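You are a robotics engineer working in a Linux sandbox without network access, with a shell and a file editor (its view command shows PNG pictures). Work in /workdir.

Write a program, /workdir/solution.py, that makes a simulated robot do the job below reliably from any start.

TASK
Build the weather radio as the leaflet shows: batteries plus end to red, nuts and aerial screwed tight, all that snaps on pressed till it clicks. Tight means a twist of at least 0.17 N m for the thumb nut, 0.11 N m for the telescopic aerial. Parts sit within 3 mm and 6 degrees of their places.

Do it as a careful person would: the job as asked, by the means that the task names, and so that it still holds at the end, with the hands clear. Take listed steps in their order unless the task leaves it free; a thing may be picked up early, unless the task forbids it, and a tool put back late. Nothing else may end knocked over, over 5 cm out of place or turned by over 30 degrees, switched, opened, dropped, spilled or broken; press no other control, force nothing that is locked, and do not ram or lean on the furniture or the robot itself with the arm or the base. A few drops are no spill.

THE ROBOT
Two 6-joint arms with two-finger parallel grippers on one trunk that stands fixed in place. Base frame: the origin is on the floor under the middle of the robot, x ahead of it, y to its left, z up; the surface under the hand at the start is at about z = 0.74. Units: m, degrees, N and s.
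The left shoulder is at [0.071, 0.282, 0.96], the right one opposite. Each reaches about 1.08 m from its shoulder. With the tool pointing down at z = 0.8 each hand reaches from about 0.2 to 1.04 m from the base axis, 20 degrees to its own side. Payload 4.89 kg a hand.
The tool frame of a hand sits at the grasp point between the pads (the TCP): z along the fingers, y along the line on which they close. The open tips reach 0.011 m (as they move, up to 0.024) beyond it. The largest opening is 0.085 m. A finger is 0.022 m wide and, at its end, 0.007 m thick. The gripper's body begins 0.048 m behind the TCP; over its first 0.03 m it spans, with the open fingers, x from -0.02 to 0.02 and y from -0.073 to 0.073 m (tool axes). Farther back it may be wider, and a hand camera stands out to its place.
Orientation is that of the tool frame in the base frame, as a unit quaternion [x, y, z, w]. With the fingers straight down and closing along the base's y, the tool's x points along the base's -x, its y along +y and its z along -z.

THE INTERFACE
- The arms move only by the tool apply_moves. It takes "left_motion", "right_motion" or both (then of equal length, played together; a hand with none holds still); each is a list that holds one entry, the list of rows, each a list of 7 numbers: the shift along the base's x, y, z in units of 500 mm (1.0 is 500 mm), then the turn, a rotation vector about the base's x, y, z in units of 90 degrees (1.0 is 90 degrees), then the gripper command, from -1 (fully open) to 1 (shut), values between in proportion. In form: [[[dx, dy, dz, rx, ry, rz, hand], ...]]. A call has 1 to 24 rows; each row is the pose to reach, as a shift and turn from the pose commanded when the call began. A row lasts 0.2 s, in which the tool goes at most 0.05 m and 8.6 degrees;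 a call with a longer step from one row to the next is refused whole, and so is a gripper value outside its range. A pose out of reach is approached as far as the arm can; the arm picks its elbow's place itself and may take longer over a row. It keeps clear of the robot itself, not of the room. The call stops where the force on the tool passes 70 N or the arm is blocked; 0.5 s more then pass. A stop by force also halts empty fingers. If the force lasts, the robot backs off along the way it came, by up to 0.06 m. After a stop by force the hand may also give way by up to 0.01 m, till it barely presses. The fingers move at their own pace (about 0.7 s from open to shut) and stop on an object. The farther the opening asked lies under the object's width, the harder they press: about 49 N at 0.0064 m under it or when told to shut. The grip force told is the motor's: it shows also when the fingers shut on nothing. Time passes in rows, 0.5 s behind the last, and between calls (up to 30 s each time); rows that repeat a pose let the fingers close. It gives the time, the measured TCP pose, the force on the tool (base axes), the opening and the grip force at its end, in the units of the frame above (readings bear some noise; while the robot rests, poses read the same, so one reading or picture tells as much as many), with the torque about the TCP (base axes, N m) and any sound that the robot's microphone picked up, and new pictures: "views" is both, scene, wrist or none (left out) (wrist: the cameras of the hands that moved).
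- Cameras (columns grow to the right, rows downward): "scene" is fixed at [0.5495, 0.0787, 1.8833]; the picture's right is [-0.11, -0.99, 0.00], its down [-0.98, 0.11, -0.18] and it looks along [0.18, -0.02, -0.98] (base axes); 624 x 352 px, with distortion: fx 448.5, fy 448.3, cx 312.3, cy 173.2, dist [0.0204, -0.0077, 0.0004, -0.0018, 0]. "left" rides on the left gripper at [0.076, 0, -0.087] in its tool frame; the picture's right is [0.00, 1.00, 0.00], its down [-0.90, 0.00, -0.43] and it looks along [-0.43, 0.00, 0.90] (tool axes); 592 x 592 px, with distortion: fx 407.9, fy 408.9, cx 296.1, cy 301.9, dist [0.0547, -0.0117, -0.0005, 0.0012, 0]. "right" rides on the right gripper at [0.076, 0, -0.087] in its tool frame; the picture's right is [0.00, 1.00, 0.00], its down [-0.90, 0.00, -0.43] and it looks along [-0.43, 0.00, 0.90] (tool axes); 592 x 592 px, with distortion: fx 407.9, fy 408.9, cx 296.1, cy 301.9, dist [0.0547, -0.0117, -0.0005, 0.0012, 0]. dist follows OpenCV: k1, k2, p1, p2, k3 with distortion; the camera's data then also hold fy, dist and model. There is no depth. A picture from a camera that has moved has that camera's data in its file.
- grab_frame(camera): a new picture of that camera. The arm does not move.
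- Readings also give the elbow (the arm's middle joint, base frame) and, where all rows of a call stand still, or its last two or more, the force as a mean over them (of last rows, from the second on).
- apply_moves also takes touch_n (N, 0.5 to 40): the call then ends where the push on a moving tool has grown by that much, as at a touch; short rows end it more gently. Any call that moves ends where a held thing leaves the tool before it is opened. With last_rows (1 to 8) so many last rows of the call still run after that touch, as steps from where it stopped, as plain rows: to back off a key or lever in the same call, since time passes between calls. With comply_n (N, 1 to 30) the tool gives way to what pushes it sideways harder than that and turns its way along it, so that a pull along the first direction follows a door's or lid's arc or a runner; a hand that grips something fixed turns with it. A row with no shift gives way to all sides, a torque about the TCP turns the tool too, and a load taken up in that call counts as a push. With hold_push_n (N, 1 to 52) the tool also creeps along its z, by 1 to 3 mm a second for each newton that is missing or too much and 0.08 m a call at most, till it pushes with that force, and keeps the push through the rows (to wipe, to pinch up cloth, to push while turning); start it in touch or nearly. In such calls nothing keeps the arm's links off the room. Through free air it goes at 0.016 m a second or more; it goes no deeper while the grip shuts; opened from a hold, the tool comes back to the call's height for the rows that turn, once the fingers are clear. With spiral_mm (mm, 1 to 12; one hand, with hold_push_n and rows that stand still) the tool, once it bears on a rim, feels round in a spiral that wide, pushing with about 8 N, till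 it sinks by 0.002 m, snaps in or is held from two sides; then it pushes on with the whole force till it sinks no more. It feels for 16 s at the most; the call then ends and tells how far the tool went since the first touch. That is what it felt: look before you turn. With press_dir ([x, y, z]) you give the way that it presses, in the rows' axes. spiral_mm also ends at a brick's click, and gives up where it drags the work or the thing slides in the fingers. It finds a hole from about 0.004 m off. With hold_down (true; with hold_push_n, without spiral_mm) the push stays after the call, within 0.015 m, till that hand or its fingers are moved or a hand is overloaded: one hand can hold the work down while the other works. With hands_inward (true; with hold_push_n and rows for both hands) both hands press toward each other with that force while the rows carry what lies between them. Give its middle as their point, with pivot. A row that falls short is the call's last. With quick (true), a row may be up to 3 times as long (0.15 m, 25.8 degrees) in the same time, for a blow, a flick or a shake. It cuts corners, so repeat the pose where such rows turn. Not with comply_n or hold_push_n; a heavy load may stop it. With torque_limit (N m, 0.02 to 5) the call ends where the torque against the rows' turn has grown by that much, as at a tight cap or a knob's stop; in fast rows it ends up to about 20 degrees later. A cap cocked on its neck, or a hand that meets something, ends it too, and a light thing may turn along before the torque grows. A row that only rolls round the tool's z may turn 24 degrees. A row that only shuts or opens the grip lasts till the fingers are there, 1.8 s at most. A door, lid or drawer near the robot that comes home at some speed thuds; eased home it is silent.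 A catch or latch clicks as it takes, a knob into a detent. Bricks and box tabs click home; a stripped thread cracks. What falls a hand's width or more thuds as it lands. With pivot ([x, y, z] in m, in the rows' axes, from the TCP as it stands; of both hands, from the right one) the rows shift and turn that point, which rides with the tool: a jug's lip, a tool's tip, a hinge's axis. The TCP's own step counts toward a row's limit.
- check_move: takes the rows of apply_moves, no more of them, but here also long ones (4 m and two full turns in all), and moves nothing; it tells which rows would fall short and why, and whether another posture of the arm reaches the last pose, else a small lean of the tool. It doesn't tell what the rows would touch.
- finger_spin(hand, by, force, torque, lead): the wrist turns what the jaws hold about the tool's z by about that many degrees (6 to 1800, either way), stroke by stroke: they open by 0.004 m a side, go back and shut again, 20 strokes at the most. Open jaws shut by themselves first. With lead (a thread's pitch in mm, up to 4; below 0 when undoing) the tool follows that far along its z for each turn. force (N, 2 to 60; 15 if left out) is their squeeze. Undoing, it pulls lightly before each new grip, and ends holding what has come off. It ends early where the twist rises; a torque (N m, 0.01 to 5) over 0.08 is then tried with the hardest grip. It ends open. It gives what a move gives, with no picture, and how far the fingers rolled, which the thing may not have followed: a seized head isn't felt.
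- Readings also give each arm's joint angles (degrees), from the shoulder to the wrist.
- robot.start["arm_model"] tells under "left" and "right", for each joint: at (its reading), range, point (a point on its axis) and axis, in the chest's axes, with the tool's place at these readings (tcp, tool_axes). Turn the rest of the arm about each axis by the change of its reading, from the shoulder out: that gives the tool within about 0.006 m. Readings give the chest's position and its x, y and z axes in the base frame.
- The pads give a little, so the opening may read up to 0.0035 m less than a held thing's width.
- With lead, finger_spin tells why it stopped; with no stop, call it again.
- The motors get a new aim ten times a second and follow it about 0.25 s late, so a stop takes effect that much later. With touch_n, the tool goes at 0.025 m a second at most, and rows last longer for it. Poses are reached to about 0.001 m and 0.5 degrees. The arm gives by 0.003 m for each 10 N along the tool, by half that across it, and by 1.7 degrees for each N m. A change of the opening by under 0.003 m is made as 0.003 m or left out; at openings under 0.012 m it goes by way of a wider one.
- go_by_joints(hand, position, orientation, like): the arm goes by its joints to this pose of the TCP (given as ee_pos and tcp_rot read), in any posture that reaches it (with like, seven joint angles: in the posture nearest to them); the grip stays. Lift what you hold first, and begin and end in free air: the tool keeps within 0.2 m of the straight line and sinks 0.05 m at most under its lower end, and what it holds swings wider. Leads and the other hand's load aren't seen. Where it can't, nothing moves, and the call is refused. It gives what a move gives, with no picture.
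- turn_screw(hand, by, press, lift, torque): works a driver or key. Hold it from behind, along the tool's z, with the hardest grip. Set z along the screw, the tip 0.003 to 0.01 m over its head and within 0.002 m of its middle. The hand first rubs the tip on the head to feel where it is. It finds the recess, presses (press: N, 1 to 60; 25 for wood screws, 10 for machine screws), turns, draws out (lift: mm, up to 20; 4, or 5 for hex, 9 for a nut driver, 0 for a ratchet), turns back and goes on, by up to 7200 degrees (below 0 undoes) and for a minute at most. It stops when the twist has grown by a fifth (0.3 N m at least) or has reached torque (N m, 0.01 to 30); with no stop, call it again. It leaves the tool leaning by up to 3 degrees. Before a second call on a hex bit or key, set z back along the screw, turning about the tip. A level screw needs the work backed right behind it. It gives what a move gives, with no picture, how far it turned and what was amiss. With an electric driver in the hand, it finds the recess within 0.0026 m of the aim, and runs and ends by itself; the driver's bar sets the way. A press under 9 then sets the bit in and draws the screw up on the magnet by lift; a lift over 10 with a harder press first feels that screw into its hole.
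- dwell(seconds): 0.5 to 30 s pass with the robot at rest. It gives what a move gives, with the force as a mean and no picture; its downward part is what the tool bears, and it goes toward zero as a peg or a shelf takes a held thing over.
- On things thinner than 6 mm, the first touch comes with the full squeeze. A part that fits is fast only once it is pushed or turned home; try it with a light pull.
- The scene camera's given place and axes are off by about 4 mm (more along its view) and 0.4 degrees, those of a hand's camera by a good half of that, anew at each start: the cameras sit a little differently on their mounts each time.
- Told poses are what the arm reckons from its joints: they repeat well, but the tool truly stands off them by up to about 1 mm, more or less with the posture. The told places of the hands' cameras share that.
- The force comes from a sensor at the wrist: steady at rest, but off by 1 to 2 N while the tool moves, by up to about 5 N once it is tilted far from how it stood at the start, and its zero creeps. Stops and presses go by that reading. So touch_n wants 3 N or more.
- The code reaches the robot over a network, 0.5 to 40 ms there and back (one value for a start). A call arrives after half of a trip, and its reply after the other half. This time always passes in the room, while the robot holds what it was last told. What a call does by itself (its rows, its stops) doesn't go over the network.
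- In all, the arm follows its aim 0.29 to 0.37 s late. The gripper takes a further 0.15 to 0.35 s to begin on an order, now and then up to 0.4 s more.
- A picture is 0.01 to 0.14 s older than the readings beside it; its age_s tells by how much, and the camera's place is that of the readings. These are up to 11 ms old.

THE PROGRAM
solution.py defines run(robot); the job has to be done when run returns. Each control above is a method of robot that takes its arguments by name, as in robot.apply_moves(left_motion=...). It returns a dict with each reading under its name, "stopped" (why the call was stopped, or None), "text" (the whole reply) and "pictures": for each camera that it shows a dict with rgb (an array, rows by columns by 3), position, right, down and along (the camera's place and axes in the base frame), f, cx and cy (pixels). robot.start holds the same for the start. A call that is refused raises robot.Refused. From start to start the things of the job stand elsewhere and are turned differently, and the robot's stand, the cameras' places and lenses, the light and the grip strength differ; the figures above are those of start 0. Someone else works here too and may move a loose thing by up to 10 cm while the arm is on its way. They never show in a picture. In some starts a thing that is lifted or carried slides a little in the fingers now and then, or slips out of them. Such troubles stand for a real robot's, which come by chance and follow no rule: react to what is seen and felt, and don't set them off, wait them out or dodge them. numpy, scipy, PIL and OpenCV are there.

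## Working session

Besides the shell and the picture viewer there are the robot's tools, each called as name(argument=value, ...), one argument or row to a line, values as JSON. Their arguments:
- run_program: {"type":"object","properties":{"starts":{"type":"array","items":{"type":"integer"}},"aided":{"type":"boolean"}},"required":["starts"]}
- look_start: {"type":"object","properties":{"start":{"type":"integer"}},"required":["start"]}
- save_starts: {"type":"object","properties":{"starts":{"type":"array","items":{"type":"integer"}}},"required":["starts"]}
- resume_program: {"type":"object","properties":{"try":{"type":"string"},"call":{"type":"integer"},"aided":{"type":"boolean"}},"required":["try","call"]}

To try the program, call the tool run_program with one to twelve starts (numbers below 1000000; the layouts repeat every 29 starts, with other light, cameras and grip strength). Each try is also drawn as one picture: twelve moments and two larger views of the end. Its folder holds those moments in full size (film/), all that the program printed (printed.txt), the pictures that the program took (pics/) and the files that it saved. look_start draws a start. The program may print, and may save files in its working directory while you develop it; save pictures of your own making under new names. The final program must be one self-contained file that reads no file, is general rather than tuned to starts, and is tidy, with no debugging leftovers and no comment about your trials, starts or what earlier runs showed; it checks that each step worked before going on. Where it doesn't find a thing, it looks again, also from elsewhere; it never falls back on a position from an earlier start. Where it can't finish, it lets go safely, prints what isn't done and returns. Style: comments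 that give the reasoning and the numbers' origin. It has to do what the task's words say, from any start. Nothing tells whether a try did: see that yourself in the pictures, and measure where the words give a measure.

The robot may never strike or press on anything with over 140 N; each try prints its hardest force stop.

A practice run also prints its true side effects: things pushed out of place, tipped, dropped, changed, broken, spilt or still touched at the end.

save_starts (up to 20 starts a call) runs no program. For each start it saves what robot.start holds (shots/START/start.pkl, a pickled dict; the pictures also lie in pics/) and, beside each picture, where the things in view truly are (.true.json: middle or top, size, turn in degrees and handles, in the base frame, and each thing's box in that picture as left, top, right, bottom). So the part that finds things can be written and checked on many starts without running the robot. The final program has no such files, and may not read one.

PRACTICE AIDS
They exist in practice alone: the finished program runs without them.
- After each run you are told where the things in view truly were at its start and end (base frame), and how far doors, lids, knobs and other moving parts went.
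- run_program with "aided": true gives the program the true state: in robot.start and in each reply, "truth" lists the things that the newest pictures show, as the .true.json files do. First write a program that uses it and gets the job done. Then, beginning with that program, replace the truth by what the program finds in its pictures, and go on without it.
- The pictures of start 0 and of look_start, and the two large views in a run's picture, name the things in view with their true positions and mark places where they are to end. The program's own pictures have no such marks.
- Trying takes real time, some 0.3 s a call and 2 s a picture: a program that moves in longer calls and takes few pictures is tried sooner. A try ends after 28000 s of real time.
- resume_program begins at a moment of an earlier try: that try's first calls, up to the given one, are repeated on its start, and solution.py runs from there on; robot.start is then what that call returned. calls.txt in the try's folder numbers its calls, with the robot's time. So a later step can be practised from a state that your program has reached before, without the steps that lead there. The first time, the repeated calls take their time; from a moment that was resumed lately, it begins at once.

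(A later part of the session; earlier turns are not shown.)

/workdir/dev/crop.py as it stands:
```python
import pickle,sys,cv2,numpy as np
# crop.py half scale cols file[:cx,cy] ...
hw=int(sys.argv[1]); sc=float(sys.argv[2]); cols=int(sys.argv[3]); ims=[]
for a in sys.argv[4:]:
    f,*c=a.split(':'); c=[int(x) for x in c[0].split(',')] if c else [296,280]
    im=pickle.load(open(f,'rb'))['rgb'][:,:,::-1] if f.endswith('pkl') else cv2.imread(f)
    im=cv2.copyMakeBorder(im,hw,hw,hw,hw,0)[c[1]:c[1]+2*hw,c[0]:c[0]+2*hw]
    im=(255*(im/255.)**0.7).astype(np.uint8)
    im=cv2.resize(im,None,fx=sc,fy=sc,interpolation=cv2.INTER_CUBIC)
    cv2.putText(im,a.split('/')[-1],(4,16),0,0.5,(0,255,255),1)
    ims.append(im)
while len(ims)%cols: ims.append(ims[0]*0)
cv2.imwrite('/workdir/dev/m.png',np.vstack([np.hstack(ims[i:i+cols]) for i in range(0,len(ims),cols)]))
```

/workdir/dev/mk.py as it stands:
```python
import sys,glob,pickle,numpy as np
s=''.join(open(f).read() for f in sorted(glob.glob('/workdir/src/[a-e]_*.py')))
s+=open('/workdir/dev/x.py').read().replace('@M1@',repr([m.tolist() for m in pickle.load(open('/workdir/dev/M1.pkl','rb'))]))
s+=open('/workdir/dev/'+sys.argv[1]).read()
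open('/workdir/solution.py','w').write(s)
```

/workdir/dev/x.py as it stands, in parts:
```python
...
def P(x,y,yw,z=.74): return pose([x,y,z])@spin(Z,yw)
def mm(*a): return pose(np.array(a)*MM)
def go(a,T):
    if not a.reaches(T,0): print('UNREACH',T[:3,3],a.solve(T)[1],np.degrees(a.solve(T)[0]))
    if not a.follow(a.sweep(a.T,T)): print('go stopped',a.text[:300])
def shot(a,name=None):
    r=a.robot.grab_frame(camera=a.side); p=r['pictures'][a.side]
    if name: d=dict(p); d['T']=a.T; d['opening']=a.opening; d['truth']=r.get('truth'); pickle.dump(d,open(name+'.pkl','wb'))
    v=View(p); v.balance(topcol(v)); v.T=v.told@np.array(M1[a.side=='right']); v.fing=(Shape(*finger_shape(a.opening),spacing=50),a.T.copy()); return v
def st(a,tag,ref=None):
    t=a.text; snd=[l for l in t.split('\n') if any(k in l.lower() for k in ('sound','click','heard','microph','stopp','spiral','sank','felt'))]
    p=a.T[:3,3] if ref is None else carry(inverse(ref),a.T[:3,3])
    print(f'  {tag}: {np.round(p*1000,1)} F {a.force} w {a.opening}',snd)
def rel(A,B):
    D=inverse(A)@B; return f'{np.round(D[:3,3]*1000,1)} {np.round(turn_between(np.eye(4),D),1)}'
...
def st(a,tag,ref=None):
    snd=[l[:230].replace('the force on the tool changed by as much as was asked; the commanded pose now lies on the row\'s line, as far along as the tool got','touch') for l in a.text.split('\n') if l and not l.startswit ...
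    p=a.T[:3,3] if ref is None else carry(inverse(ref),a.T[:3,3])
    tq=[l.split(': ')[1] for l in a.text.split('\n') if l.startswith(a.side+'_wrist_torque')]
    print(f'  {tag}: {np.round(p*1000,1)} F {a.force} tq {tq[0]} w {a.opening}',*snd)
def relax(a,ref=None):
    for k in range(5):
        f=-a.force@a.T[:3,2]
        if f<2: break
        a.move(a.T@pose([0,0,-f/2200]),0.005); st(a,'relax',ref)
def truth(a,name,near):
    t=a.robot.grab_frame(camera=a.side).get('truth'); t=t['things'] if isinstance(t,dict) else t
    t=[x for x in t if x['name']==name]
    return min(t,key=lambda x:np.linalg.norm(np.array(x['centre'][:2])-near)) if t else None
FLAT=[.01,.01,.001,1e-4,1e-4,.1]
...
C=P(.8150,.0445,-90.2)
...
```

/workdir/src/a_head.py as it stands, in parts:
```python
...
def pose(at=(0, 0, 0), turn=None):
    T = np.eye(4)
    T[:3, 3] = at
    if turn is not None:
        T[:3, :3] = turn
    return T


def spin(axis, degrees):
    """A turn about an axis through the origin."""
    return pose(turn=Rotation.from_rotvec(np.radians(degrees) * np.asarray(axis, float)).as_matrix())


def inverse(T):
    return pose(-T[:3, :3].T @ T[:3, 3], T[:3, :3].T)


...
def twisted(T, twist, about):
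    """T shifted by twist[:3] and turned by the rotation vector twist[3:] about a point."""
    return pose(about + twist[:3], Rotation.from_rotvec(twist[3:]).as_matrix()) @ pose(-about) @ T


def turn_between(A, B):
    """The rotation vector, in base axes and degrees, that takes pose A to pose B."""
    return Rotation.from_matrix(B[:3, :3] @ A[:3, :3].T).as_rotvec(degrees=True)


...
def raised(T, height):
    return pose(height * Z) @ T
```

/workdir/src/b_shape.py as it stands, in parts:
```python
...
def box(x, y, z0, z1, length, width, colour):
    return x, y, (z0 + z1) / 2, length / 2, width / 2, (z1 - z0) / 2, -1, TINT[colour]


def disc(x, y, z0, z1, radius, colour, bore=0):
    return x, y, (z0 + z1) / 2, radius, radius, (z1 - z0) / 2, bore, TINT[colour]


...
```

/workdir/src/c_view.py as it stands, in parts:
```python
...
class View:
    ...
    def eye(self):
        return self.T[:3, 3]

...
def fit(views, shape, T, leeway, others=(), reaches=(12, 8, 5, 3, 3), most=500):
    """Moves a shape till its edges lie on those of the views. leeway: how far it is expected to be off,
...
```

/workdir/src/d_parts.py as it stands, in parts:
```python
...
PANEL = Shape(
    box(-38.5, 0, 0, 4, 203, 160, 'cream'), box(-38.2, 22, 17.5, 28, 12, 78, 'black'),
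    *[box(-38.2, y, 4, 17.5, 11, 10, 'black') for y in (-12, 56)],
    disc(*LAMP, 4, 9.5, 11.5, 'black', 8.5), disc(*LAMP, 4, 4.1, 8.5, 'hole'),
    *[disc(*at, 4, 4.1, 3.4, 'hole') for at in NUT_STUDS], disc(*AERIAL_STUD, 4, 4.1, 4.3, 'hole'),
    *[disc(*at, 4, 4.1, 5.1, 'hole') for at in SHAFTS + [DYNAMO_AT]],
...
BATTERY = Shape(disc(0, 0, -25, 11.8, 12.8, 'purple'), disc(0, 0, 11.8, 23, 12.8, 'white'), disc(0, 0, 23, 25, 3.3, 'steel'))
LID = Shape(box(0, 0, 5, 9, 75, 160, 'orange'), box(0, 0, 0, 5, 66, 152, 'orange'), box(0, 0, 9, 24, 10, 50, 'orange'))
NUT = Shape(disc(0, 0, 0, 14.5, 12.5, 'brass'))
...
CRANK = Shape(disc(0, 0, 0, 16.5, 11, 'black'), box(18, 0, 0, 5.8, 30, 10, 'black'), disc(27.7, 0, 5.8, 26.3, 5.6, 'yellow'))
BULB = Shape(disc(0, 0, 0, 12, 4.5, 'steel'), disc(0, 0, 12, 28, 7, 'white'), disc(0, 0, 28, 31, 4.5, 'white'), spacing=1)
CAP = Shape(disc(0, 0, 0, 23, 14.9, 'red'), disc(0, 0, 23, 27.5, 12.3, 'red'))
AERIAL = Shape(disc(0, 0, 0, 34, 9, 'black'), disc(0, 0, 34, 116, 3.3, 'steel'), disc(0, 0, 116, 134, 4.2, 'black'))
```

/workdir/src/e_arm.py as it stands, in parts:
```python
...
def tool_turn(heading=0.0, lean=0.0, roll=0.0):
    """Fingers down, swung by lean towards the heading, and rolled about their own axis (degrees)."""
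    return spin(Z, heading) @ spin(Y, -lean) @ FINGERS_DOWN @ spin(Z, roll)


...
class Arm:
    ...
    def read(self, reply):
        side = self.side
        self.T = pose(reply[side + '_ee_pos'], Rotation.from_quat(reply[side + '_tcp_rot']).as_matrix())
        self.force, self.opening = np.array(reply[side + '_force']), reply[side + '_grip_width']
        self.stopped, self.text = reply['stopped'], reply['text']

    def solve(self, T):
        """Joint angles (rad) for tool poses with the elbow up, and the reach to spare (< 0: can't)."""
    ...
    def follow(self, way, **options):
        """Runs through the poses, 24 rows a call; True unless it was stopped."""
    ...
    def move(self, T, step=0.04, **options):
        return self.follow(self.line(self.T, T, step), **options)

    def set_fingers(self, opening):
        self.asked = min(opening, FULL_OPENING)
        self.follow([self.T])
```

```bash
cd /workdir; cat runs/012_start0/printed.txt | head -90
```

```text
cap
  fit [ 0.8 -0.1 -0.9] [-0. -0.  0.] 0.89
  grip: [725.8 232.3 775. ] F [-0.4 -0.1  0.3] tq [0.02, -0.05, 0.03] w 0.0295
  inhand [ 1.2  0.3 -2.1] [ 0.2 -1.5  0. ] 0.6
  touch: [ 0.2 -0.1 -0.1] F [-0.3 -0.3  0.7] tq [0.03, -0.04, 0.03] w 0.0295 stopped in row 10 (left hand): touch
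  push 8: [ 0.6 -0.2 -0.2] F [-1.9  0.9  7.8] tq [0.05, -0.01, 0.04] w 0.0295
  relax: [ 0.7 -0.2 -0.1] F [-0.7  0.   2.7] tq [0.05, -0.06, 0.04] w 0.0295
  relax: [ 0.6 -0.2 -0.1] F [-0.6 -0.1  0.5] tq [0.03, -0.07, 0.04] w 0.0295
  open: [ 0.6 -0.2 -0.1] F [-0.4 -0.4  0.4] tq [0.07, -0.04, 0.04] w 0.0384
  cap touch: [-0.6  0.1 -3.2] F [-0.7 -0.5  1. ] tq [0.07, -0.09, 0.04] w 0.0 stopped in row 5 (left hand): touch
  push 10: [-0.4  0.1 -3.5] F [-2.4  0.6  9.9] tq [0.13, -0.02, 0.04] w 0.0
  push 20: [-0.5  0.1 -4.6] F [-4.7  2.  19.5] tq [0.15, 0.14, 0.01] w 0.0 heard: snap
aer
  fit [ 0.2  0.2 -0.5] [-0.3 -0.4 -0. ] 0.47
  grip: [ 660.8 -242.8  889.8] F [ 0.1 -0.8  0.5] tq [0.14, 0.01, 0.01] w 0.0088
  inhand [ 0.7 -0.3 -0.5] [-0.1 -0.1  0. ] 0.57
  touch: [-0.1  0.7 11.7] F [ 0.3 -0.3  0.9] tq [0.06, -0.02, 0.02] w 0.0088 stopped in row 7 (left hand): touch
  push: [ 1.1  0.3 11.7] F [-0.9 -0.5  5.7] tq [0.11, 0.02, 0.03] w 0.0088
  relax: [ 1.1  0.3 11.7] F [-0.4 -0.5  2.7] tq [0.09, -0.05, 0.03] w 0.0088
  relax: [ 0.4  0.2 12.5] F [-0.2 -0.4 -0.1] tq [0.08, 0.02, 0.04] w 0.0088
{'name': 'telescopic aerial', 'centre': [0.82, 0.126, 0.802], 'size': [0.018, 0.018, 0.134], 'yaw': -50.0, 'tilt': 83, 'foot_top_z': [0.783, 0.822]}
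  spin: [ 4.5 -1.6  2.6] F [-0.9 -0.2  0.1] tq [0.03, -0.11, 0.03] w 0.0 fingers rolled: 0.0 strokes: 0 stopped: the jaws are shut, and hold nothing
{'stopped': 'the jaws are shut, and hold nothing', 'time_s': 1080.1, 'fingers rolled': 0.0, 'strokes': 0, 'pictures': {}}
{'name': 'telescopic aerial', 'centre': [0.82, 0.126, 0.802], 'size': [0.018, 0.018, 0.134], 'yaw': -50.0, 'tilt': 83, 'foot_top_z': [0.783, 0.822]}
  shut: [ 4.5 -1.6  2.6] F [-0.6 -0.4  0.1] tq [0.06, -0.05, 0.01] w 0.0
  twist: [ 4.5 -1.7  2.6] F [-0.5 -0.2 -0.4] tq [0.05, -0.06, 0.03] w 0.0
  twist: [ 4.6 -1.7  2.6] F [-0.7  0.   0.5] tq [0.01, -0.1, 0.02] w 0.0
  twist: [ 4.6 -1.6  2.5] F [-0.4 -0.4  0.2] tq [0.08, -0.05, 0.03] w 0.0
  twist: [ 4.6 -1.7  2.5] F [-0.7 -0.2  0.2] tq [0.05, -0.1, 0.01] w 0.0
  twist: [ 4.6 -1.6  2.5] F [-0.5 -0.3  0.2] tq [0.05, -0.07, 0.0] w 0.0
  twist: [ 4.6 -1.6  2.5] F [-0.4 -0.4  0.4] tq [0.07, -0.04, 0.04] w 0.0
  open: [ 4.6 -1.6  2.4] F [-0.6 -0.1  0.1] tq [0.02, -0.06, 0.04] w 0.03
{'name': 'telescopic aerial', 'centre': [0.82, 0.126, 0.802], 'size': [0.018, 0.018, 0.134], 'yaw': -50.0, 'tilt': 83, 'foot_top_z': [0.783, 0.822]}
  spin: [-0.7 -2.2  4. ] F [-0.4 -0.6  0.6] tq [-0.07, 0.16, -0.09] w 0.0248 heard: pop fingers rolled: 182.0 strokes: 3 stopped: it has come off its thread and is still held
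  shut: [-0.7 -2.3  4. ] F [ 0.7 -0.2 -0.2] tq [0.09, 0.02, -0.05] w 0.0248
  twist: [-0.7 -2.3  4. ] F [ 0.  -0.4 -0.2] tq [0.02, 0.05, 0.17] w 0.0248
  twist: [-0.8 -2.4  4. ] F [ 0.6 -0.7  0.2] tq [0.03, 0.17, 0.18] w 0.0248
  twist: [-0.8 -2.4  4.1] F [ 0.3 -0.4 -0.2] tq [0.0, 0.09, 0.2] w 0.0244
  twist: [-0.9 -2.5  4.1] F [ 0.8 -0.3  0.4] tq [0.01, 0.1, 0.21] w 0.0244
  twist: [-1.  -2.5  4.1] F [ 0.1 -0.6  0.1] tq [0.0, 0.11, 0.26] w 0.0244
  twist: [-1.  -2.6  4.1] F [ 0.5 -0.6  0.6] tq [-0.05, 0.21, 0.3] w 0.0244
  open: [-1.  -2.6  4. ] F [0.7 0.1 0. ] tq [-0.01, 0.13, 0.04] w 0.0405
```

View /workdir/runs/012_start0/film.png

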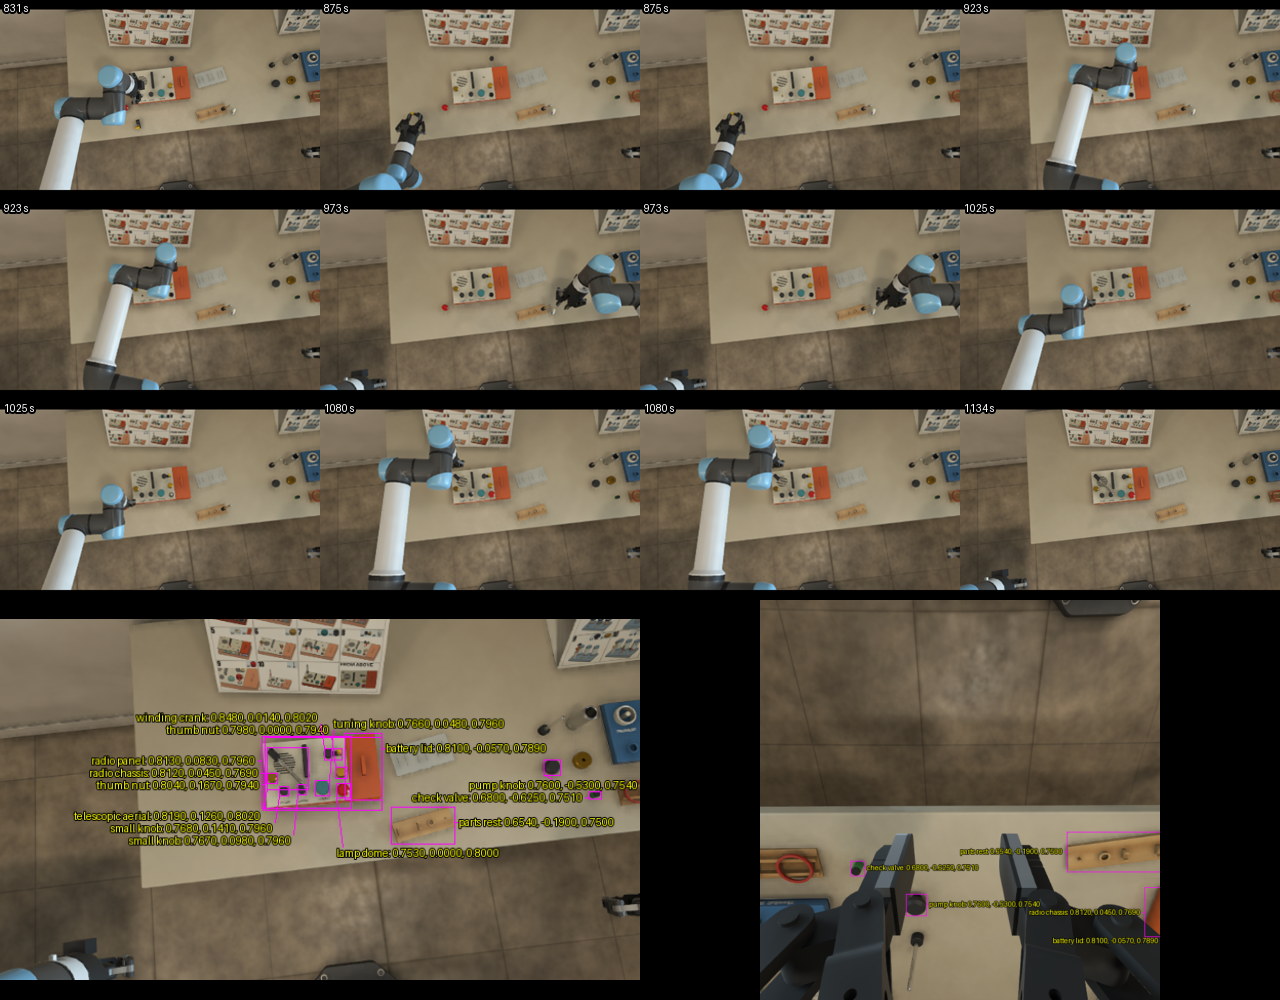

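```bash
cd /workdir/dev; python crop.py 150 2 3 ../runs/012_start0/{aer_a,aer_h,aer_s,cap_s,cap_e}.pkl ../runs/007_start0/aer_u.pkl; cat ../runs/012_start0/calls.txt | tail -82 | head -50 | tr '\n' ';'
```

```text
498 1011.4 s grab_frame;499 1015.8 s apply_moves;500 1018.7 s apply_moves;501 1019.6 s apply_moves;502 1019.6 s grab_frame;503 1020.8 s apply_moves;504 1020.8 s grab_frame;505 1022.4 s apply_moves;506 1023.9 s apply_moves;507 1025.4 s apply_moves;508 1026.5 s apply_moves;509 1026.5 s grab_frame;510 1028.5 s apply_moves;511 1029.4 s apply_moves;512 1029.4 s grab_frame;513 1032.1 s apply_moves;514 1034.0 s apply_moves;515 1035.0 s apply_moves;516 1035.9 s apply_moves;517 1037.4 s apply_moves;518 1038.5 s apply_moves;519 1038.5 s grab_frame;520 1040.2 s apply_moves;521 1041.1 s apply_moves;522 1042.0 s apply_moves;523 1043.9 s apply_moves;524 1045.8 s apply_moves;525 1047.7 s apply_moves;526 1048.8 s apply_moves;527 1050.9 s apply_moves;528 1052.8 s apply_moves;529 1053.7 s apply_moves;530 1053.7 s grab_frame;531 1054.6 s apply_moves;532 1054.6 s grab_frame;533 1056.2 s apply_moves;534 1057.9 s apply_moves;535 1059.4 s apply_moves;536 1060.3 s apply_moves;537 1060.3 s grab_frame;538 1061.3 s apply_moves;539 1064.2 s apply_moves;540 1065.1 s apply_moves;541 1065.2 s grab_frame;542 1067.2 s apply_moves;543 1069.1 s apply_moves;544 1070.0 s apply_moves;545 1070.9 s apply_moves;546 1072.4 s apply_moves;547 1073.5 s apply_moves;
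```

View /workdir/dev/m.png

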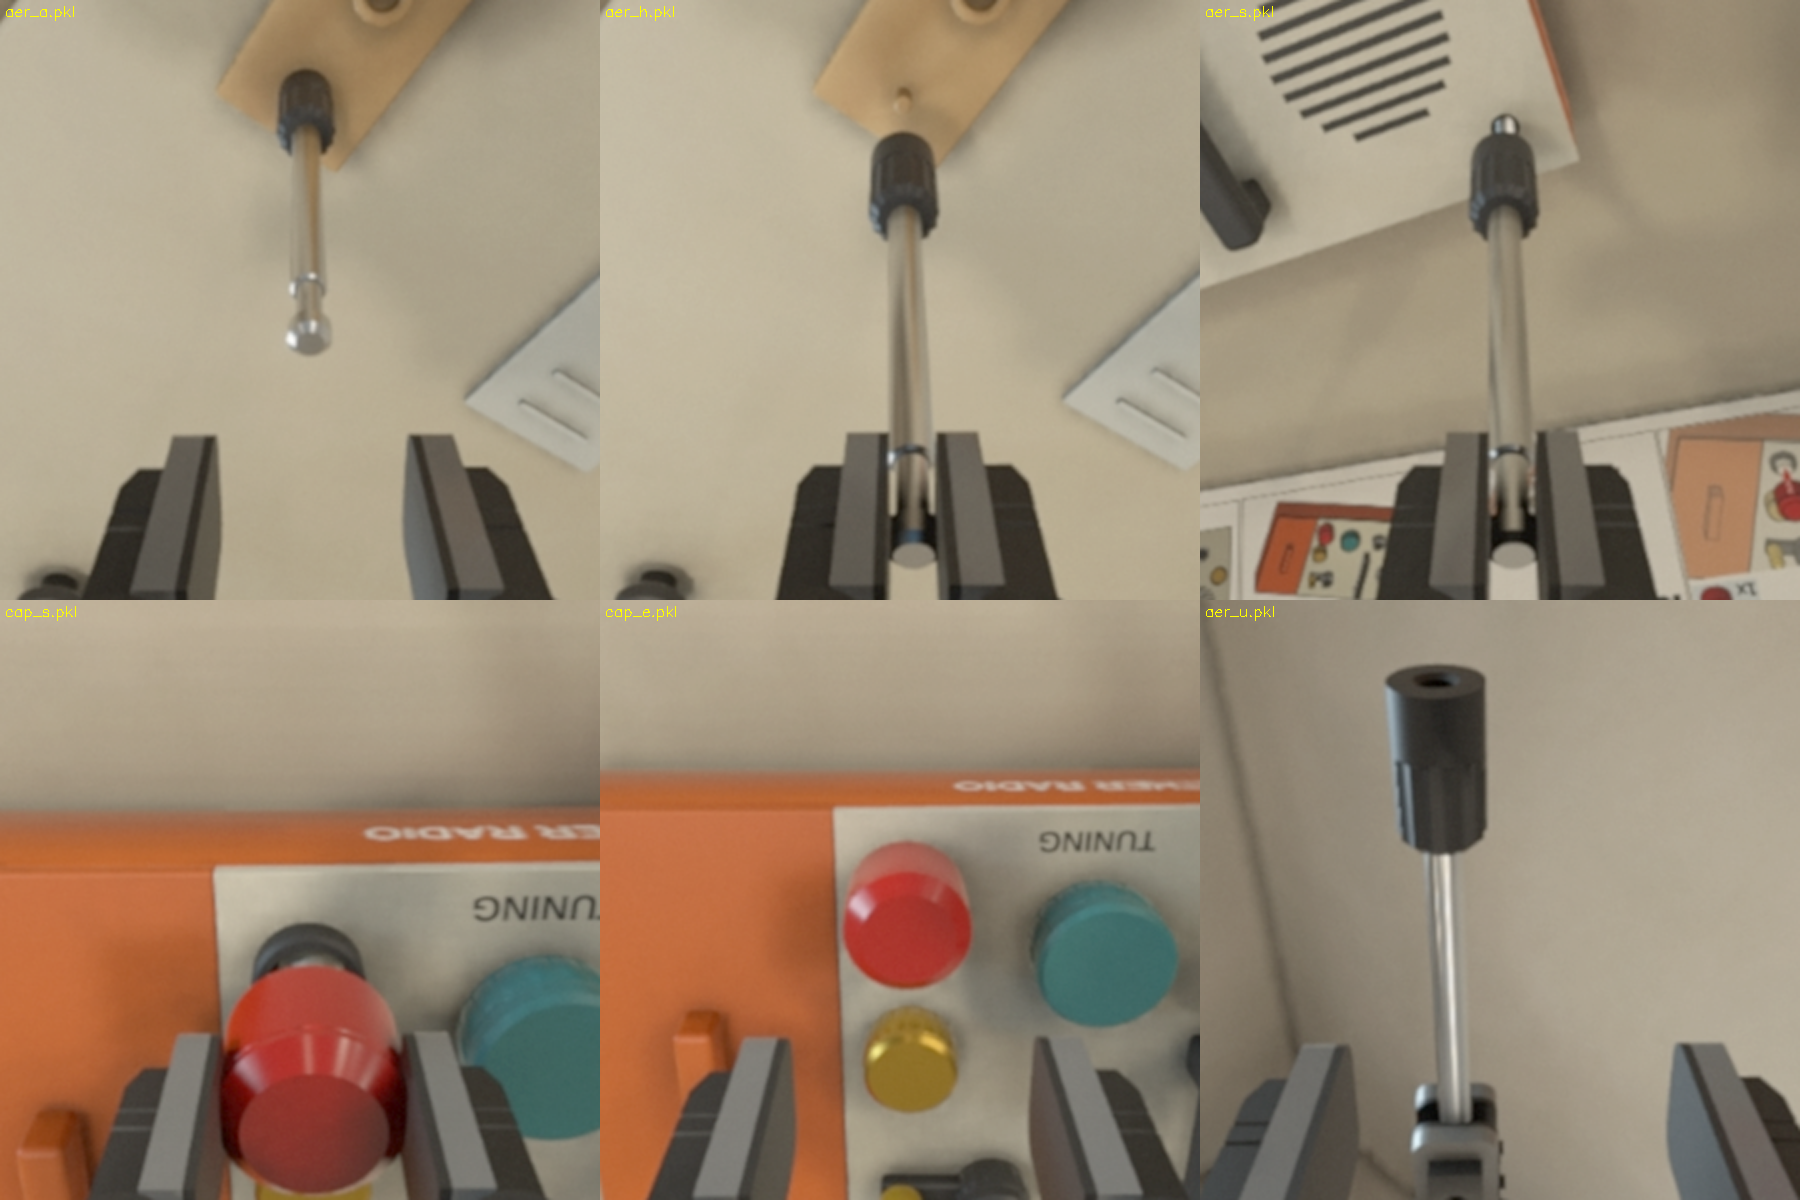

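```bash
cd /workdir; python - <<'E'
s=open('src/d_parts.py').read()
s=s.replace("disc(0, 0, 34, 116, 3.3, 'steel'), disc(0, 0, 116, 134, 4.2, 'black'))","disc(0, 0, 34, 112, 3.5, 'steel'), disc(0, 0, 112, 126, 2.6, 'steel'),\n               disc(0, 0, 126, 134, 4.4, 'steel'))")
s=s.replace("disc(0, 0, 28, 31, 4.5, 'white')","disc(0, 0, 28, 33.5, 4.8, 'white')")
s=s.replace("box(0, 0, 5, 9, 75, 160, 'orange'), box(0, 0, 0, 5, 66, 152, 'orange'), box(0, 0, 9, 24, 10, 50, 'orange'))","box(0, 0, 5, 9, 75, 160, 'orange'), box(0, 0, 9, 24, 10, 50, 'orange'),\n            *[box(s * 33, 0, 0, 5, 3, 150, 'orange') for s in (-1, 1)])")
open('src/d_parts.py','w').write(s)
E
cat > dev/e7.py <<'E'
def tz(a): return float(a.text.split(a.side+'_wrist_torque: [')[1].split(']')[0].split(',')[2])
def run(robot):
    L,R=Arm(robot,'left'),Arm(robot,'right'); I=np.eye(4); a=L; L.asked=.03
    vs=[]
    for hd in (-90,0,90):
        go(a,P(.85,.14,hd,.88)@tool_turn()); vs.append(shot(a))
    C2,sh=fit(vs,PANEL,C@mm(0,0,42),FLAT); C2=C2@mm(0,0,-42); print('panel',rel(C,C2),sh)
    go(L,P(.664,-.2,-45,.98)@tool_turn(0,12))
    G=mm(0,0,84+24.6)@tool_turn()
    go(L,P(.664,-.248,-45,.92)@tool_turn(0,12))
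    a.asked=.03; go(a,P(.664,-.248,-45,.895)@tool_turn()); a.move(P(.664,-.248,-45,.748)@G,.01); a.set_fingers(0); st(a,'grip')
    H=inverse(a.T)@P(.664,-.248,-45,.748)
    a.move(raised(a.T,.03),.01); go(a,P(.7,-.1,-45,.93)@tool_turn()); v=shot(a,'aer_h')
    T2,sh=fit([v],AERIAL,a.T@H,[.003,.003,.001,.05,.05,1e-4],[v.fing]); print('  inhand',rel(H,inverse(a.T)@T2),round(sh,2))
    S=C2@mm(-122,62,46)@spin(Z,70)@G; ref=pose(S[:3,3])
    go(a,raised(S,.03)); a.move(raised(S,.016)); shot(a,'aer_s')
    a.move(raised(S,-0.004),0.003,touch_n=4); st(a,'touch',ref)
    a.follow([a.T]*6,hold_push_n=6); st(a,'push',ref); shot(a,'aer_s2')
    if a.T[2,3]-S[2,3]>.009:
        a.follow([a.T]*6,hold_push_n=8,spiral_mm=3); st(a,'spiral',ref); shot(a,'aer_s3')
    for k in range(3):
        a.follow([a.T@spin(Z,15*i) for i in range(1,5)],hold_push_n=5); st(a,'turn60',ref)
    relax(a,ref)
    for k in range(5):
        r=robot.finger_spin(hand='left',by=1440,force=15,torque=0.14,lead=1.0); a.read(r); st(a,'spin',ref)
        t=truth(a,'telescopic aerial',S[:2,3]); print(t)
        if 'stopped' in a.text: break
    a.set_fingers(0); st(a,'shut',ref)
    for k in range(6):
        a.move(a.T@spin(Z,6)); st(a,'twist',ref)
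    print(truth(a,'telescopic aerial',S[:2,3]))
    a.set_fingers(.02);  st(a,'open',ref); a.move(raised(a.T,.032)); a.set_fingers(0); st(a,'ball',ref)
    for k in range(6):
        a.move(a.T@spin(Z,6)); st(a,'twist',ref)
    a.set_fingers(.02); shot(a,'aer_e'); print(truth(a,'telescopic aerial',S[:2,3]))
E
python dev/mk.py e7.py; python -c "import solution"
```

```text
(no output)
```

resume_program(
  try="012_start0",
  call=526,
  aided=true,
)

```text
start 0: the program ran to its end; ended at 1368 s after 52 calls; force stops 0; side effects: none; picture: runs/013_start0/film.png
truly, at the start (base frame, m): radio chassis middle [0.815, 0.045, 0.769], turned -90.0 degrees; loudspeaker middle [0.684, 0.011, 0.756], turned -25.0 degrees; dynamo middle [0.741, -0.285, 0.766], turned 19.0 degrees; tuner board middle [0.684, 0.426, 0.76], turned 171.0 degrees; radio panel middle [0.875, 0.357, 0.754], turned 72.0 degrees; ferrite rod middle [0.714, -0.365, 0.748], turned 44.0 degrees; radio battery middle [0.953, 0.077, 0.753], turned -106.0 degrees; radio battery middle [0.677, 0.078, 0.753], turned 178.0 degrees; radio battery middle [0.884, -0.364, 0.753], turned 33.0 degrees; battery lid middle [0.945, -0.215, 0.752], turned 0.0 degrees; thumb nut middle [0.616, -0.004, 0.748], turned -154.0 degrees; thumb nut middle [0.734, -0.2, 0.748], turned 36.0 degrees; telescopic aerial middle [0.664, -0.248, 0.815], turned -80.0 degrees; small knob middle [0.954, -0.028, 0.749], turned -105.0 degrees; small knob middle [0.95, 0.171, 0.749], turned -15.0 degrees; tuning knob middle [0.612, 0.112, 0.749], turned 38.0 degrees
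truly, at the end (base frame, m): radio chassis middle [0.816, 0.046, 0.769], turned -91.0 degrees; radio panel middle [0.816, 0.084, 0.796], turned -91.0 degrees; battery lid middle [0.815, -0.055, 0.789], turned -91.0 degrees; thumb nut middle [0.807, 0.169, 0.794], turned 40.0 degrees; thumb nut middle [0.803, 0.002, 0.794], turned -51.0 degrees; telescopic aerial middle [0.88, 0.168, 0.853], turned -63.0 degrees; small knob middle [0.772, 0.143, 0.796], turned -40.0 degrees; small knob middle [0.771, 0.1, 0.796], turned 11.0 degrees; tuning knob middle [0.771, 0.05, 0.796], turned -149.0 degrees; winding crank middle [0.852, 0.014, 0.802], turned -92.0 degrees; lamp dome middle [0.757, 0.002, 0.799], turned -76.0 degrees; radio leaflet middle [1.128, 0.065, 0.873], turned -97.0 degrees; check valve middle [0.68, -0.625, 0.751], turned -90.0 degrees; battery rest middle [0.833, -0.214, 0.744], turned -80.0 degrees; pump knob middle [0.76, -0.53, 0.754], turned -90.0 degrees; parts rest middle [0.654, -0.19, 0.75], turned -80.0 degrees
2] w 0.008
  spin: [-0.1  0.6  0.9] F [-0.6 -0.5  0.1] tq [0.11, -0.07, 0.01] w 0.0136 fingers rolled: 880.0 strokes: 6
{'name': 'telescopic aerial', 'centre': [0.877, 0.167, 0.853], 'size': [0.018, 0.018, 0.134], 'yaw': -17.0, 'tilt': 0, 'foot_top_z': [0.786, 0.92]}
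  spin: [0.3 1.  1.2] F [-0.6 -0.7  0.2] tq [0.12, -0.06, 0.0] w 0.0136 fingers rolled: 468.0 strokes: 9
{'name': 'telescopic aerial', 'centre': [0.877, 0.167, 0.853], 'size': [0.018, 0.018, 0.134], 'yaw': -60.0, 'tilt': 0, 'foot_top_z': [0.786, 0.92]}
  spin: [0.1 0.  0.2] F [-0.6 -0.7  0. ] tq [0.11, -0.06, 0.02] w 0.0136 fingers rolled: 790.0 strokes: 5
{'name': 'telescopic aerial', 'centre': [0.877, 0.167, 0.853], 'size': [0.018, 0.018, 0.134], 'yaw': -62.0, 'tilt': 0, 'foot_top_z': [0.786, 0.92]}
  spin: [2.7 1.  0.9] F [-0.7 -0.3 -0.2] tq [0.05, -0.1, 0.01] w 0.0132 fingers rolled: 181.0 strokes: 5 stopped: the twist at the wrist rose to the torque asked for
{'name': 'telescopic aerial', 'centre': [0.88, 0.168, 0.853], 'size': [0.018, 0.018, 0.134], 'yaw': -63.0, 'tilt': 0, 'foot_top_z': [0.786, 0.92]}
  shut: [2.7 1.  0.9] F [-0.4 -0.6 -0.2] tq [0.06, -0.06, 0.02] w 0.008
  twist: [2.7 1.1 0.9] F [-0.7 -0.3  0.1] tq [0.1, -0.05, 0.06] w 0.008
  twist: [2.7 1.2 0.9] F [-0.3 -0.5  0.8] tq [0.11, -0.03, 0.14] w 0.0076
  twist: [2.6 1.2 0.9] F [-0.8 -0.1  0. ] tq [0.06, -0.08, 0.12] w 0.008
  twist: [2.7 1.3 0.9] F [-0.8 -0.3  0.3] tq [0.09, -0.08, 0.09] w 0.008
  twist: [2.7 1.3 0.9] F [-0.4 -0.7  0. ] tq [0.14, -0.03, 0.09] w 0.008
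  twist: [2.7 1.4 0.9] F [-0.5 -0.6  0.1] tq [0.11, -0.07, 0.12] w 0.008
{'name': 'telescopic aerial', 'centre': [0.88, 0.168, 0.853], 'size': [0.018, 0.018, 0.134], 'yaw': -63.0, 'tilt': 0, 'foot_top_z': [0.786, 0.92]}
  open: [2.7 1.4 0.8] F [-0.6 -0.9 -0.2] tq [0.13, -0.08, 0.02] w 0.0204
  ball: [ 2.8  1.1 32.6] F [-0.5 -0.6 -0.6] tq [0.12, -0.08, -0.02] w 0.0084
  twist: [ 2.9  1.2 32.6] F [-0.6 -0.4 -0.2] tq [0.09, -0.09, 0.13] w 0.0088
  twist: [ 2.9  1.2 32.6] F [-0.7 -0.3 -0.3] tq [0.1, -0.11, 0.1] w 0.0088
  twist: [ 3.1  1.  32.6] F [ 0.1 -0.6 -0.3] tq [0.14, -0.11, 0.1] w 0.0088
  twist: [ 3.1  1.1 32.6] F [-0.8 -0.4  0.1] tq [0.08, -0.12, 0.12] w 0.0088
  twist: [ 3.2  1.1 32.6] F [-0.6 -0.6  0.2] tq [0.09, -0.07, 0.12] w 0.0088
  twist: [ 3.2  1.2 32.6] F [-0.6  0.7  0. ] tq [0.1, -0.06, 0.07] w 0.0088
{'name': 'telescopic aerial', 'centre': [0.88, 0.168, 0.853], 'size': [0.018, 0.018, 0.134], 'yaw': -63.0, 'tilt': 0, 'foot_top_z': [0.786, 0.92]}
```

```bash
cd /workdir; cat runs/013_start0/printed.txt | head -20
```

```text
panel [-0.5  0.2 -0.2] [ 0.  -0.   0.1] 0.7777208164845643
  grip: [ 664.  -247.8  856.8] F [-0.3 -0.4  0.1] tq [0.08, -0.02, 0.03] w 0.008
  inhand [ 0.2  0.6 -0.3] [ 0.4 -0.7  0. ] 0.47
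  touch: [0.3 0.6 3.3] F [-1.  -0.1  0.8] tq [0.07, -0.14, 0.02] w 0.008 stopped in row 7 (left hand): touch
  push: [0.3 0.5 3.3] F [-1.5  2.   5.6] tq [0.12, -0.06, 0.0] w 0.008
  turn60: [0.2 0.4 3.2] F [-1.3  1.7  4. ] tq [0.11, -0.08, 0.06] w 0.008
  turn60: [-0.   0.5  3. ] F [-0.9 -0.2  3.9] tq [0.11, 0.0, 0.03] w 0.008
  turn60: [-0.   0.4  2.8] F [-1.9  2.6  4.5] tq [-0.15, -0.04, 0.04] w 0.008 left hand out of reach, approached as far as the arm can: row 3 (row 3: joint 6 at its end (1 is at the shoulder); short by 0.0 m and 1.0 degrees)
  relax: [-0.1  0.4  2.8] F [-1.3  2.2  0.6] tq [-0.12, -0.13, 0.02] w 0.008
  spin: [-0.1  0.6  0.9] F [-0.6 -0.5  0.1] tq [0.11, -0.07, 0.01] w 0.0136 fingers rolled: 880.0 strokes: 6
{'name': 'telescopic aerial', 'centre': [0.877, 0.167, 0.853], 'size': [0.018, 0.018, 0.134], 'yaw': -17.0, 'tilt': 0, 'foot_top_z': [0.786, 0.92]}
  spin: [0.3 1.  1.2] F [-0.6 -0.7  0.2] tq [0.12, -0.06, 0.0] w 0.0136 fingers rolled: 468.0 strokes: 9
{'name': 'telescopic aerial', 'centre': [0.877, 0.167, 0.853], 'size': [0.018, 0.018, 0.134], 'yaw': -60.0, 'tilt': 0, 'foot_top_z': [0.786, 0.92]}
  spin: [0.1 0.  0.2] F [-0.6 -0.7  0. ] tq [0.11, -0.06, 0.02] w 0.0136 fingers rolled: 790.0 strokes: 5
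{'name': 'telescopic aerial', 'centre': [0.877, 0.167, 0.853], 'size': [0.018, 0.018, 0.134], 'yaw': -62.0, 'tilt': 0, 'foot_top_z': [0.786, 0.92]}
  spin: [2.7 1.  0.9] F [-0.7 -0.3 -0.2] tq [0.05, -0.1, 0.01] w 0.0132 fingers rolled: 181.0 strokes: 5 stopped: the twist at the wrist rose to the torque asked for
{'name': 'telescopic aerial', 'centre': [0.88, 0.168, 0.853], 'size': [0.018, 0.018, 0.134], 'yaw': -63.0, 'tilt': 0, 'foot_top_z': [0.786, 0.92]}
  shut: [2.7 1.  0.9] F [-0.4 -0.6 -0.2] tq [0.06, -0.06, 0.02] w 0.008
  twist: [2.7 1.1 0.9] F [-0.7 -0.3  0.1] tq [0.1, -0.05, 0.06] w 0.008
  twist: [2.7 1.2 0.9] F [-0.3 -0.5  0.8] tq [0.11, -0.03, 0.14] w 0.0076
```

```bash
cd /workdir; tail -1 runs/013_start0/calls.txt; cat > dev/e8.py <<'E'
def tz(a): return float(a.text.split(a.side+'_wrist_torque: [')[1].split(']')[0].split(',')[2])
def mean_tz(a,n=4):
    t=[]
    for k in range(n): a.follow([a.T]); t.append(tz(a))
    return t
def run(robot):
    L,R=Arm(robot,'left'),Arm(robot,'right'); a=L; a.asked=.04
    a.move(raised(a.T,.03)); go(a,P(.75,.25,0,.98)@tool_turn())
    A=pose([.880,.168,.786+.027]); S=A@tool_turn(-30,60,180); print(np.degrees(a.solve(S)[0]))
    S=A@tool_turn(-60,60,180); print(np.degrees(a.solve(S)[0]))
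    go(a,S@mm(0,0,-100)); v=shot(a,'t_a'); a.move(S@mm(0,0,-50)); v2=shot(a,'t_b')
    T0=P(.880,.168,0,.786); T2,sh=fit([v,v2],AERIAL,T0,[.003,.003,1e-4,1e-4,1e-4,1e-4],[v.fing]); print(rel(T0,T2),sh)
    S=pose(T2[:3,3]-T0[:3,3])@S
    a.move(S,.01); print('zero',mean_tz(a)); a.set_fingers(0); st(a,'shut'); print(mean_tz(a))
    for k in range(14):
        a.move(twisted(a.T,np.r_[0,0,0,0,0,np.radians(-2)],a.T[:3,3])); st(a,'twist'); print(mean_tz(a,3), turn_between(S,a.T)[2],truth(a,'telescopic aerial',S[:2,3])['yaw'],(truth(a,'radio panel',S[:2,3]) or {}).get('yaw') if k%4==0 else '')
    a.set_fingers(.04); a.move(a.T@mm(0,0,-80))
E
python dev/mk.py e8.py; python -c "import solution"
```

```text
578 1367.6 s grab_frame
```

resume_program(
  try="013_start0",
  call=578,
  aided=true,
)

```text
start 0: the program ran to its end; ended at 1442 s after 92 calls; force stops 0; side effects: none; picture: runs/014_start0/film.png
truly, at the start (base frame, m): radio chassis middle [0.815, 0.045, 0.769], turned -90.0 degrees; loudspeaker middle [0.684, 0.011, 0.756], turned -25.0 degrees; dynamo middle [0.741, -0.285, 0.766], turned 19.0 degrees; tuner board middle [0.684, 0.426, 0.76], turned 171.0 degrees; radio panel middle [0.875, 0.357, 0.754], turned 72.0 degrees; ferrite rod middle [0.714, -0.365, 0.748], turned 44.0 degrees; radio battery middle [0.953, 0.077, 0.753], turned -106.0 degrees; radio battery middle [0.677, 0.078, 0.753], turned 178.0 degrees; radio battery middle [0.884, -0.364, 0.753], turned 33.0 degrees; battery lid middle [0.945, -0.215, 0.752], turned 0.0 degrees; thumb nut middle [0.616, -0.004, 0.748], turned -154.0 degrees; thumb nut middle [0.734, -0.2, 0.748], turned 36.0 degrees; telescopic aerial middle [0.664, -0.248, 0.815],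 turned -80.0 degrees; small knob middle [0.954, -0.028, 0.749], turned -105.0 degrees; small knob middle [0.95, 0.171, 0.749], turned -15.0 degrees; tuning knob middle [0.612, 0.112, 0.749], turned 38.0 degrees
truly, at the end (base frame, m): radio chassis middle [0.816, 0.047, 0.769], turned -91.0 degrees; radio panel middle [0.816, 0.084, 0.796], turned -91.0 degrees; battery lid middle [0.815, -0.055, 0.789], turned -91.0 degrees; thumb nut middle [0.807, 0.169, 0.794], turned 40.0 degrees; thumb nut middle [0.802, 0.002, 0.794], turned -51.0 degrees; telescopic aerial middle [0.88, 0.168, 0.853], turned -71.0 degrees; small knob middle [0.772, 0.143, 0.796], turned -40.0 degrees; small knob middle [0.771, 0.1, 0.796], turned 11.0 degrees; tuning knob middle [0.771, 0.05, 0.796], turned -149.0 degrees; winding crank middle [0.852, 0.014, 0.802], turned -92.0 degrees; lamp dome middle [0.757, 0.002, 0.799], turned -76.0 degrees; radio leaflet middle [1.128, 0.065, 0.873], turned -97.0 degrees; check valve middle [0.68, -0.625, 0.751], turned -90.0 degrees; pump knob middle [0.76, -0.53, 0.754], turned -90.0 degrees; parts rest middle [0.654, -0.19, 0.75], turned -80.0 degrees
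[ -1.18256725  59.59558278  86.27678784  56.61690568 -24.67318292
 164.6197289 ]
[  5.11558107  60.16207936  78.92960985  36.08561945 -51.77826887
 132.85233019]
[ 0.1  0.3 -0. ] [ 0. -0. -0.] 0.4659639537408744
zero [-0.44, -0.4, -0.42, -0.41]
  shut: [880.1 168.2 813. ] F [3.1 0.1 1.5] tq [0.36, 0.11, -0.33] w 0.0176
[-0.35, -0.41, -0.34, -0.31]
  twist: [880.3 168.2 812.9] F [ 3.  -0.2  1.4] tq [0.09, 0.52, -0.28] w 0.0176
[-0.36, -0.31, -0.39] -1.7383929071279238 -65.0 -91.0
  twist: [880.3 168.  812.9] F [ 1.7 -0.6  1.7] tq [0.24, 0.31, -0.24] w 0.0176
[-0.22, -0.47, -0.34] -3.89994113838472 -65.0 
  twist: [880.3 167.7 812.8] F [ 2.  -1.6  1.5] tq [0.19, 0.26, -0.25] w 0.0176
[-0.25, -0.46, -0.55] -6.043731465919706 -65.0 
  twist: [880.2 167.6 812.8] F [ 5.3 -1.7  1.5] tq [0.25, 0.22, -0.25] w 0.0176
[-0.37, -0.37, -0.4] -8.028897459306084 -66.0 
  twist: [880.  167.4 812.7] F [ 2.2 -1.3  1.7] tq [0.34, 0.11, -0.35] w 0.0176
[-0.36, -0.4, -0.41] -9.995488748951203 -66.0 -91.0
  twist: [880.3 167.6 812.7] F [ 2.3 -2.4  1.4] tq [0.21, 0.21, -0.39] w 0.0176
[-0.48, -0.47, -0.45] -12.003778250599645 -66.0 
  twist: [880.2 167.7 812.7] F [ 6.  -1.4  1.4] tq [0.29, 0.24, -0.29] w 0.0172
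[-0.35, -0.41, -0.34] -14.040481531099692 -66.0 
  twist: [880.4 168.2 812.6] F [ 7.9 -0.5  1.6] tq [0.24, 0.33, -0.26] w 0.0172
[-0.37, -0.43, -0.49] -15.97581277079249 -66.0 
  twist: [880.3 168.3 812.6] F [ 6.9 -0.3  0.9] tq [0.14, 0.24, -0.23] w 0.0172
[-0.45, -0.4, -0.46] -17.99121670291769 -67.0 -91.0
  twist: [880.3 168.4 812.6] F [ 7.  -1.   1.2] tq [0.22, 0.3, -0.22] w 0.0172
[-0.57, -0.45, -0.48] -19.84316766779178 -67.0 
  twist: [880.3 168.5 812.5] F [ 8.6 -1.3  0.8] tq [0.14, 0.22, -0.2] w 0.0172
[-0.19, -0.28, -0.42] -21.850979662021388 -69.0 
  twist: [880.2 168.6 812.5] F [ 7.7 -0.8  0.9] tq [0.15, 0.23, -0.18] w 0.0172
[-0.22, -0.34, -0.45] -23.77361849387328 -70.0 
  twist: [880.  168.5 812.5] F [2.7 0.7 0.7] tq [0.16, 0.25, -0.18] w 0.0172
[-0.25, -0.45, -0.59] -25.956384708468708 -71.0 -91.0
  twist: [880.4 168.3 812.5] F [1.1 0.  0.8] tq [0.1, 0.24, -0.25] w 0.0176
[-0.37, -0.4, -0.45] -27.73791153588213 -71.0
```

```bash
cd /workdir; cat runs/014_start0/printed.txt | head -50
```

```text
[ -1.18256725  59.59558278  86.27678784  56.61690568 -24.67318292
 164.6197289 ]
[  5.11558107  60.16207936  78.92960985  36.08561945 -51.77826887
 132.85233019]
[ 0.1  0.3 -0. ] [ 0. -0. -0.] 0.4659639537408744
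zero [-0.44, -0.4, -0.42, -0.41]
  shut: [880.1 168.2 813. ] F [3.1 0.1 1.5] tq [0.36, 0.11, -0.33] w 0.0176
[-0.35, -0.41, -0.34, -0.31]
  twist: [880.3 168.2 812.9] F [ 3.  -0.2  1.4] tq [0.09, 0.52, -0.28] w 0.0176
[-0.36, -0.31, -0.39] -1.7383929071279238 -65.0 -91.0
  twist: [880.3 168.  812.9] F [ 1.7 -0.6  1.7] tq [0.24, 0.31, -0.24] w 0.0176
[-0.22, -0.47, -0.34] -3.89994113838472 -65.0 
  twist: [880.3 167.7 812.8] F [ 2.  -1.6  1.5] tq [0.19, 0.26, -0.25] w 0.0176
[-0.25, -0.46, -0.55] -6.043731465919706 -65.0 
  twist: [880.2 167.6 812.8] F [ 5.3 -1.7  1.5] tq [0.25, 0.22, -0.25] w 0.0176
[-0.37, -0.37, -0.4] -8.028897459306084 -66.0 
  twist: [880.  167.4 812.7] F [ 2.2 -1.3  1.7] tq [0.34, 0.11, -0.35] w 0.0176
[-0.36, -0.4, -0.41] -9.995488748951203 -66.0 -91.0
  twist: [880.3 167.6 812.7] F [ 2.3 -2.4  1.4] tq [0.21, 0.21, -0.39] w 0.0176
[-0.48, -0.47, -0.45] -12.003778250599645 -66.0 
  twist: [880.2 167.7 812.7] F [ 6.  -1.4  1.4] tq [0.29, 0.24, -0.29] w 0.0172
[-0.35, -0.41, -0.34] -14.040481531099692 -66.0 
  twist: [880.4 168.2 812.6] F [ 7.9 -0.5  1.6] tq [0.24, 0.33, -0.26] w 0.0172
[-0.37, -0.43, -0.49] -15.97581277079249 -66.0 
  twist: [880.3 168.3 812.6] F [ 6.9 -0.3  0.9] tq [0.14, 0.24, -0.23] w 0.0172
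[-0.45, -0.4, -0.46] -17.99121670291769 -67.0 -91.0
  twist: [880.3 168.4 812.6] F [ 7.  -1.   1.2] tq [0.22, 0.3, -0.22] w 0.0172
[-0.57, -0.45, -0.48] -19.84316766779178 -67.0 
  twist: [880.3 168.5 812.5] F [ 8.6 -1.3  0.8] tq [0.14, 0.22, -0.2] w 0.0172
[-0.19, -0.28, -0.42] -21.850979662021388 -69.0 
  twist: [880.2 168.6 812.5] F [ 7.7 -0.8  0.9] tq [0.15, 0.23, -0.18] w 0.0172
[-0.22, -0.34, -0.45] -23.77361849387328 -70.0 
  twist: [880.  168.5 812.5] F [2.7 0.7 0.7] tq [0.16, 0.25, -0.18] w 0.0172
[-0.25, -0.45, -0.59] -25.956384708468708 -71.0 -91.0
  twist: [880.4 168.3 812.5] F [1.1 0.  0.8] tq [0.1, 0.24, -0.25] w 0.0176
[-0.37, -0.4, -0.45] -27.73791153588213 -71.0 
```

```bash
cd /workdir; cat > dev/e9.py <<'E'
def tz(a): return float(a.text.split(a.side+'_wrist_torque: [')[1].split(']')[0].split(',')[2])
def ty(a,name,near):
    t=a.robot.apply_moves(left_motion=[[[0,0,0,0,0,0,1]]],views='none').get('truth')
    return truth(a,name,near)['yaw']
def run(robot):
    L,R=Arm(robot,'left'),Arm(robot,'right'); a=L; a.asked=.04
    a.move(raised(a.T,.03)); go(a,P(.75,.25,0,.98)@tool_turn())
    A=pose([.880,.168,.786+.027]); S=A@tool_turn(-10,55,180)@spin(Z,0)
    S=A@tool_turn(-35,55,180)
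    go(a,S@mm(0,0,-100)); a.move(S,.02)
    for j in range(3):
        st(a,'free'); a.set_fingers(0); st(a,'shut')
        for k in range(3):
            B=a.T; a.follow([twisted(B,np.r_[0,0,0,0,0,np.radians(-2*i)],S[:3,3]) for i in range(1,6)],**({'comply_n':2} if j==1 else {})); st(a,'twist'); print(turn_between(S,a.T)[2],truth(a,'telescopic aerial',S[:2,3])['yaw'])
        a.set_fingers(.03); st(a,'open'); a.move(S)
    a.set_fingers(.04); a.move(a.T@mm(0,0,-120)); 
    go(a,P(.7,.2,0,.98)@tool_turn(-90))
    S=P(.807,.169,0,.786+.0275)@tool_turn(0)
    go(a,raised(S,.17)@mm(30,0,0)); a.move(raised(S,.05)); a.move(S,.01); st(a,'free'); a.set_fingers(0); st(a,'shut')
    for k in range(10):
        a.follow([a.T@spin(Z,1.5),a.T@spin(Z,3)]); st(a,'twist')
        if k%2: print(turn_between(S,a.T)[2],truth(a,'thumb nut',S[:2,3])['yaw'])
    a.set_fingers(.035); a.move(raised(a.T,.05))
E
python dev/mk.py e9.py; python -c "import solution"
```

```text
(no output)
```

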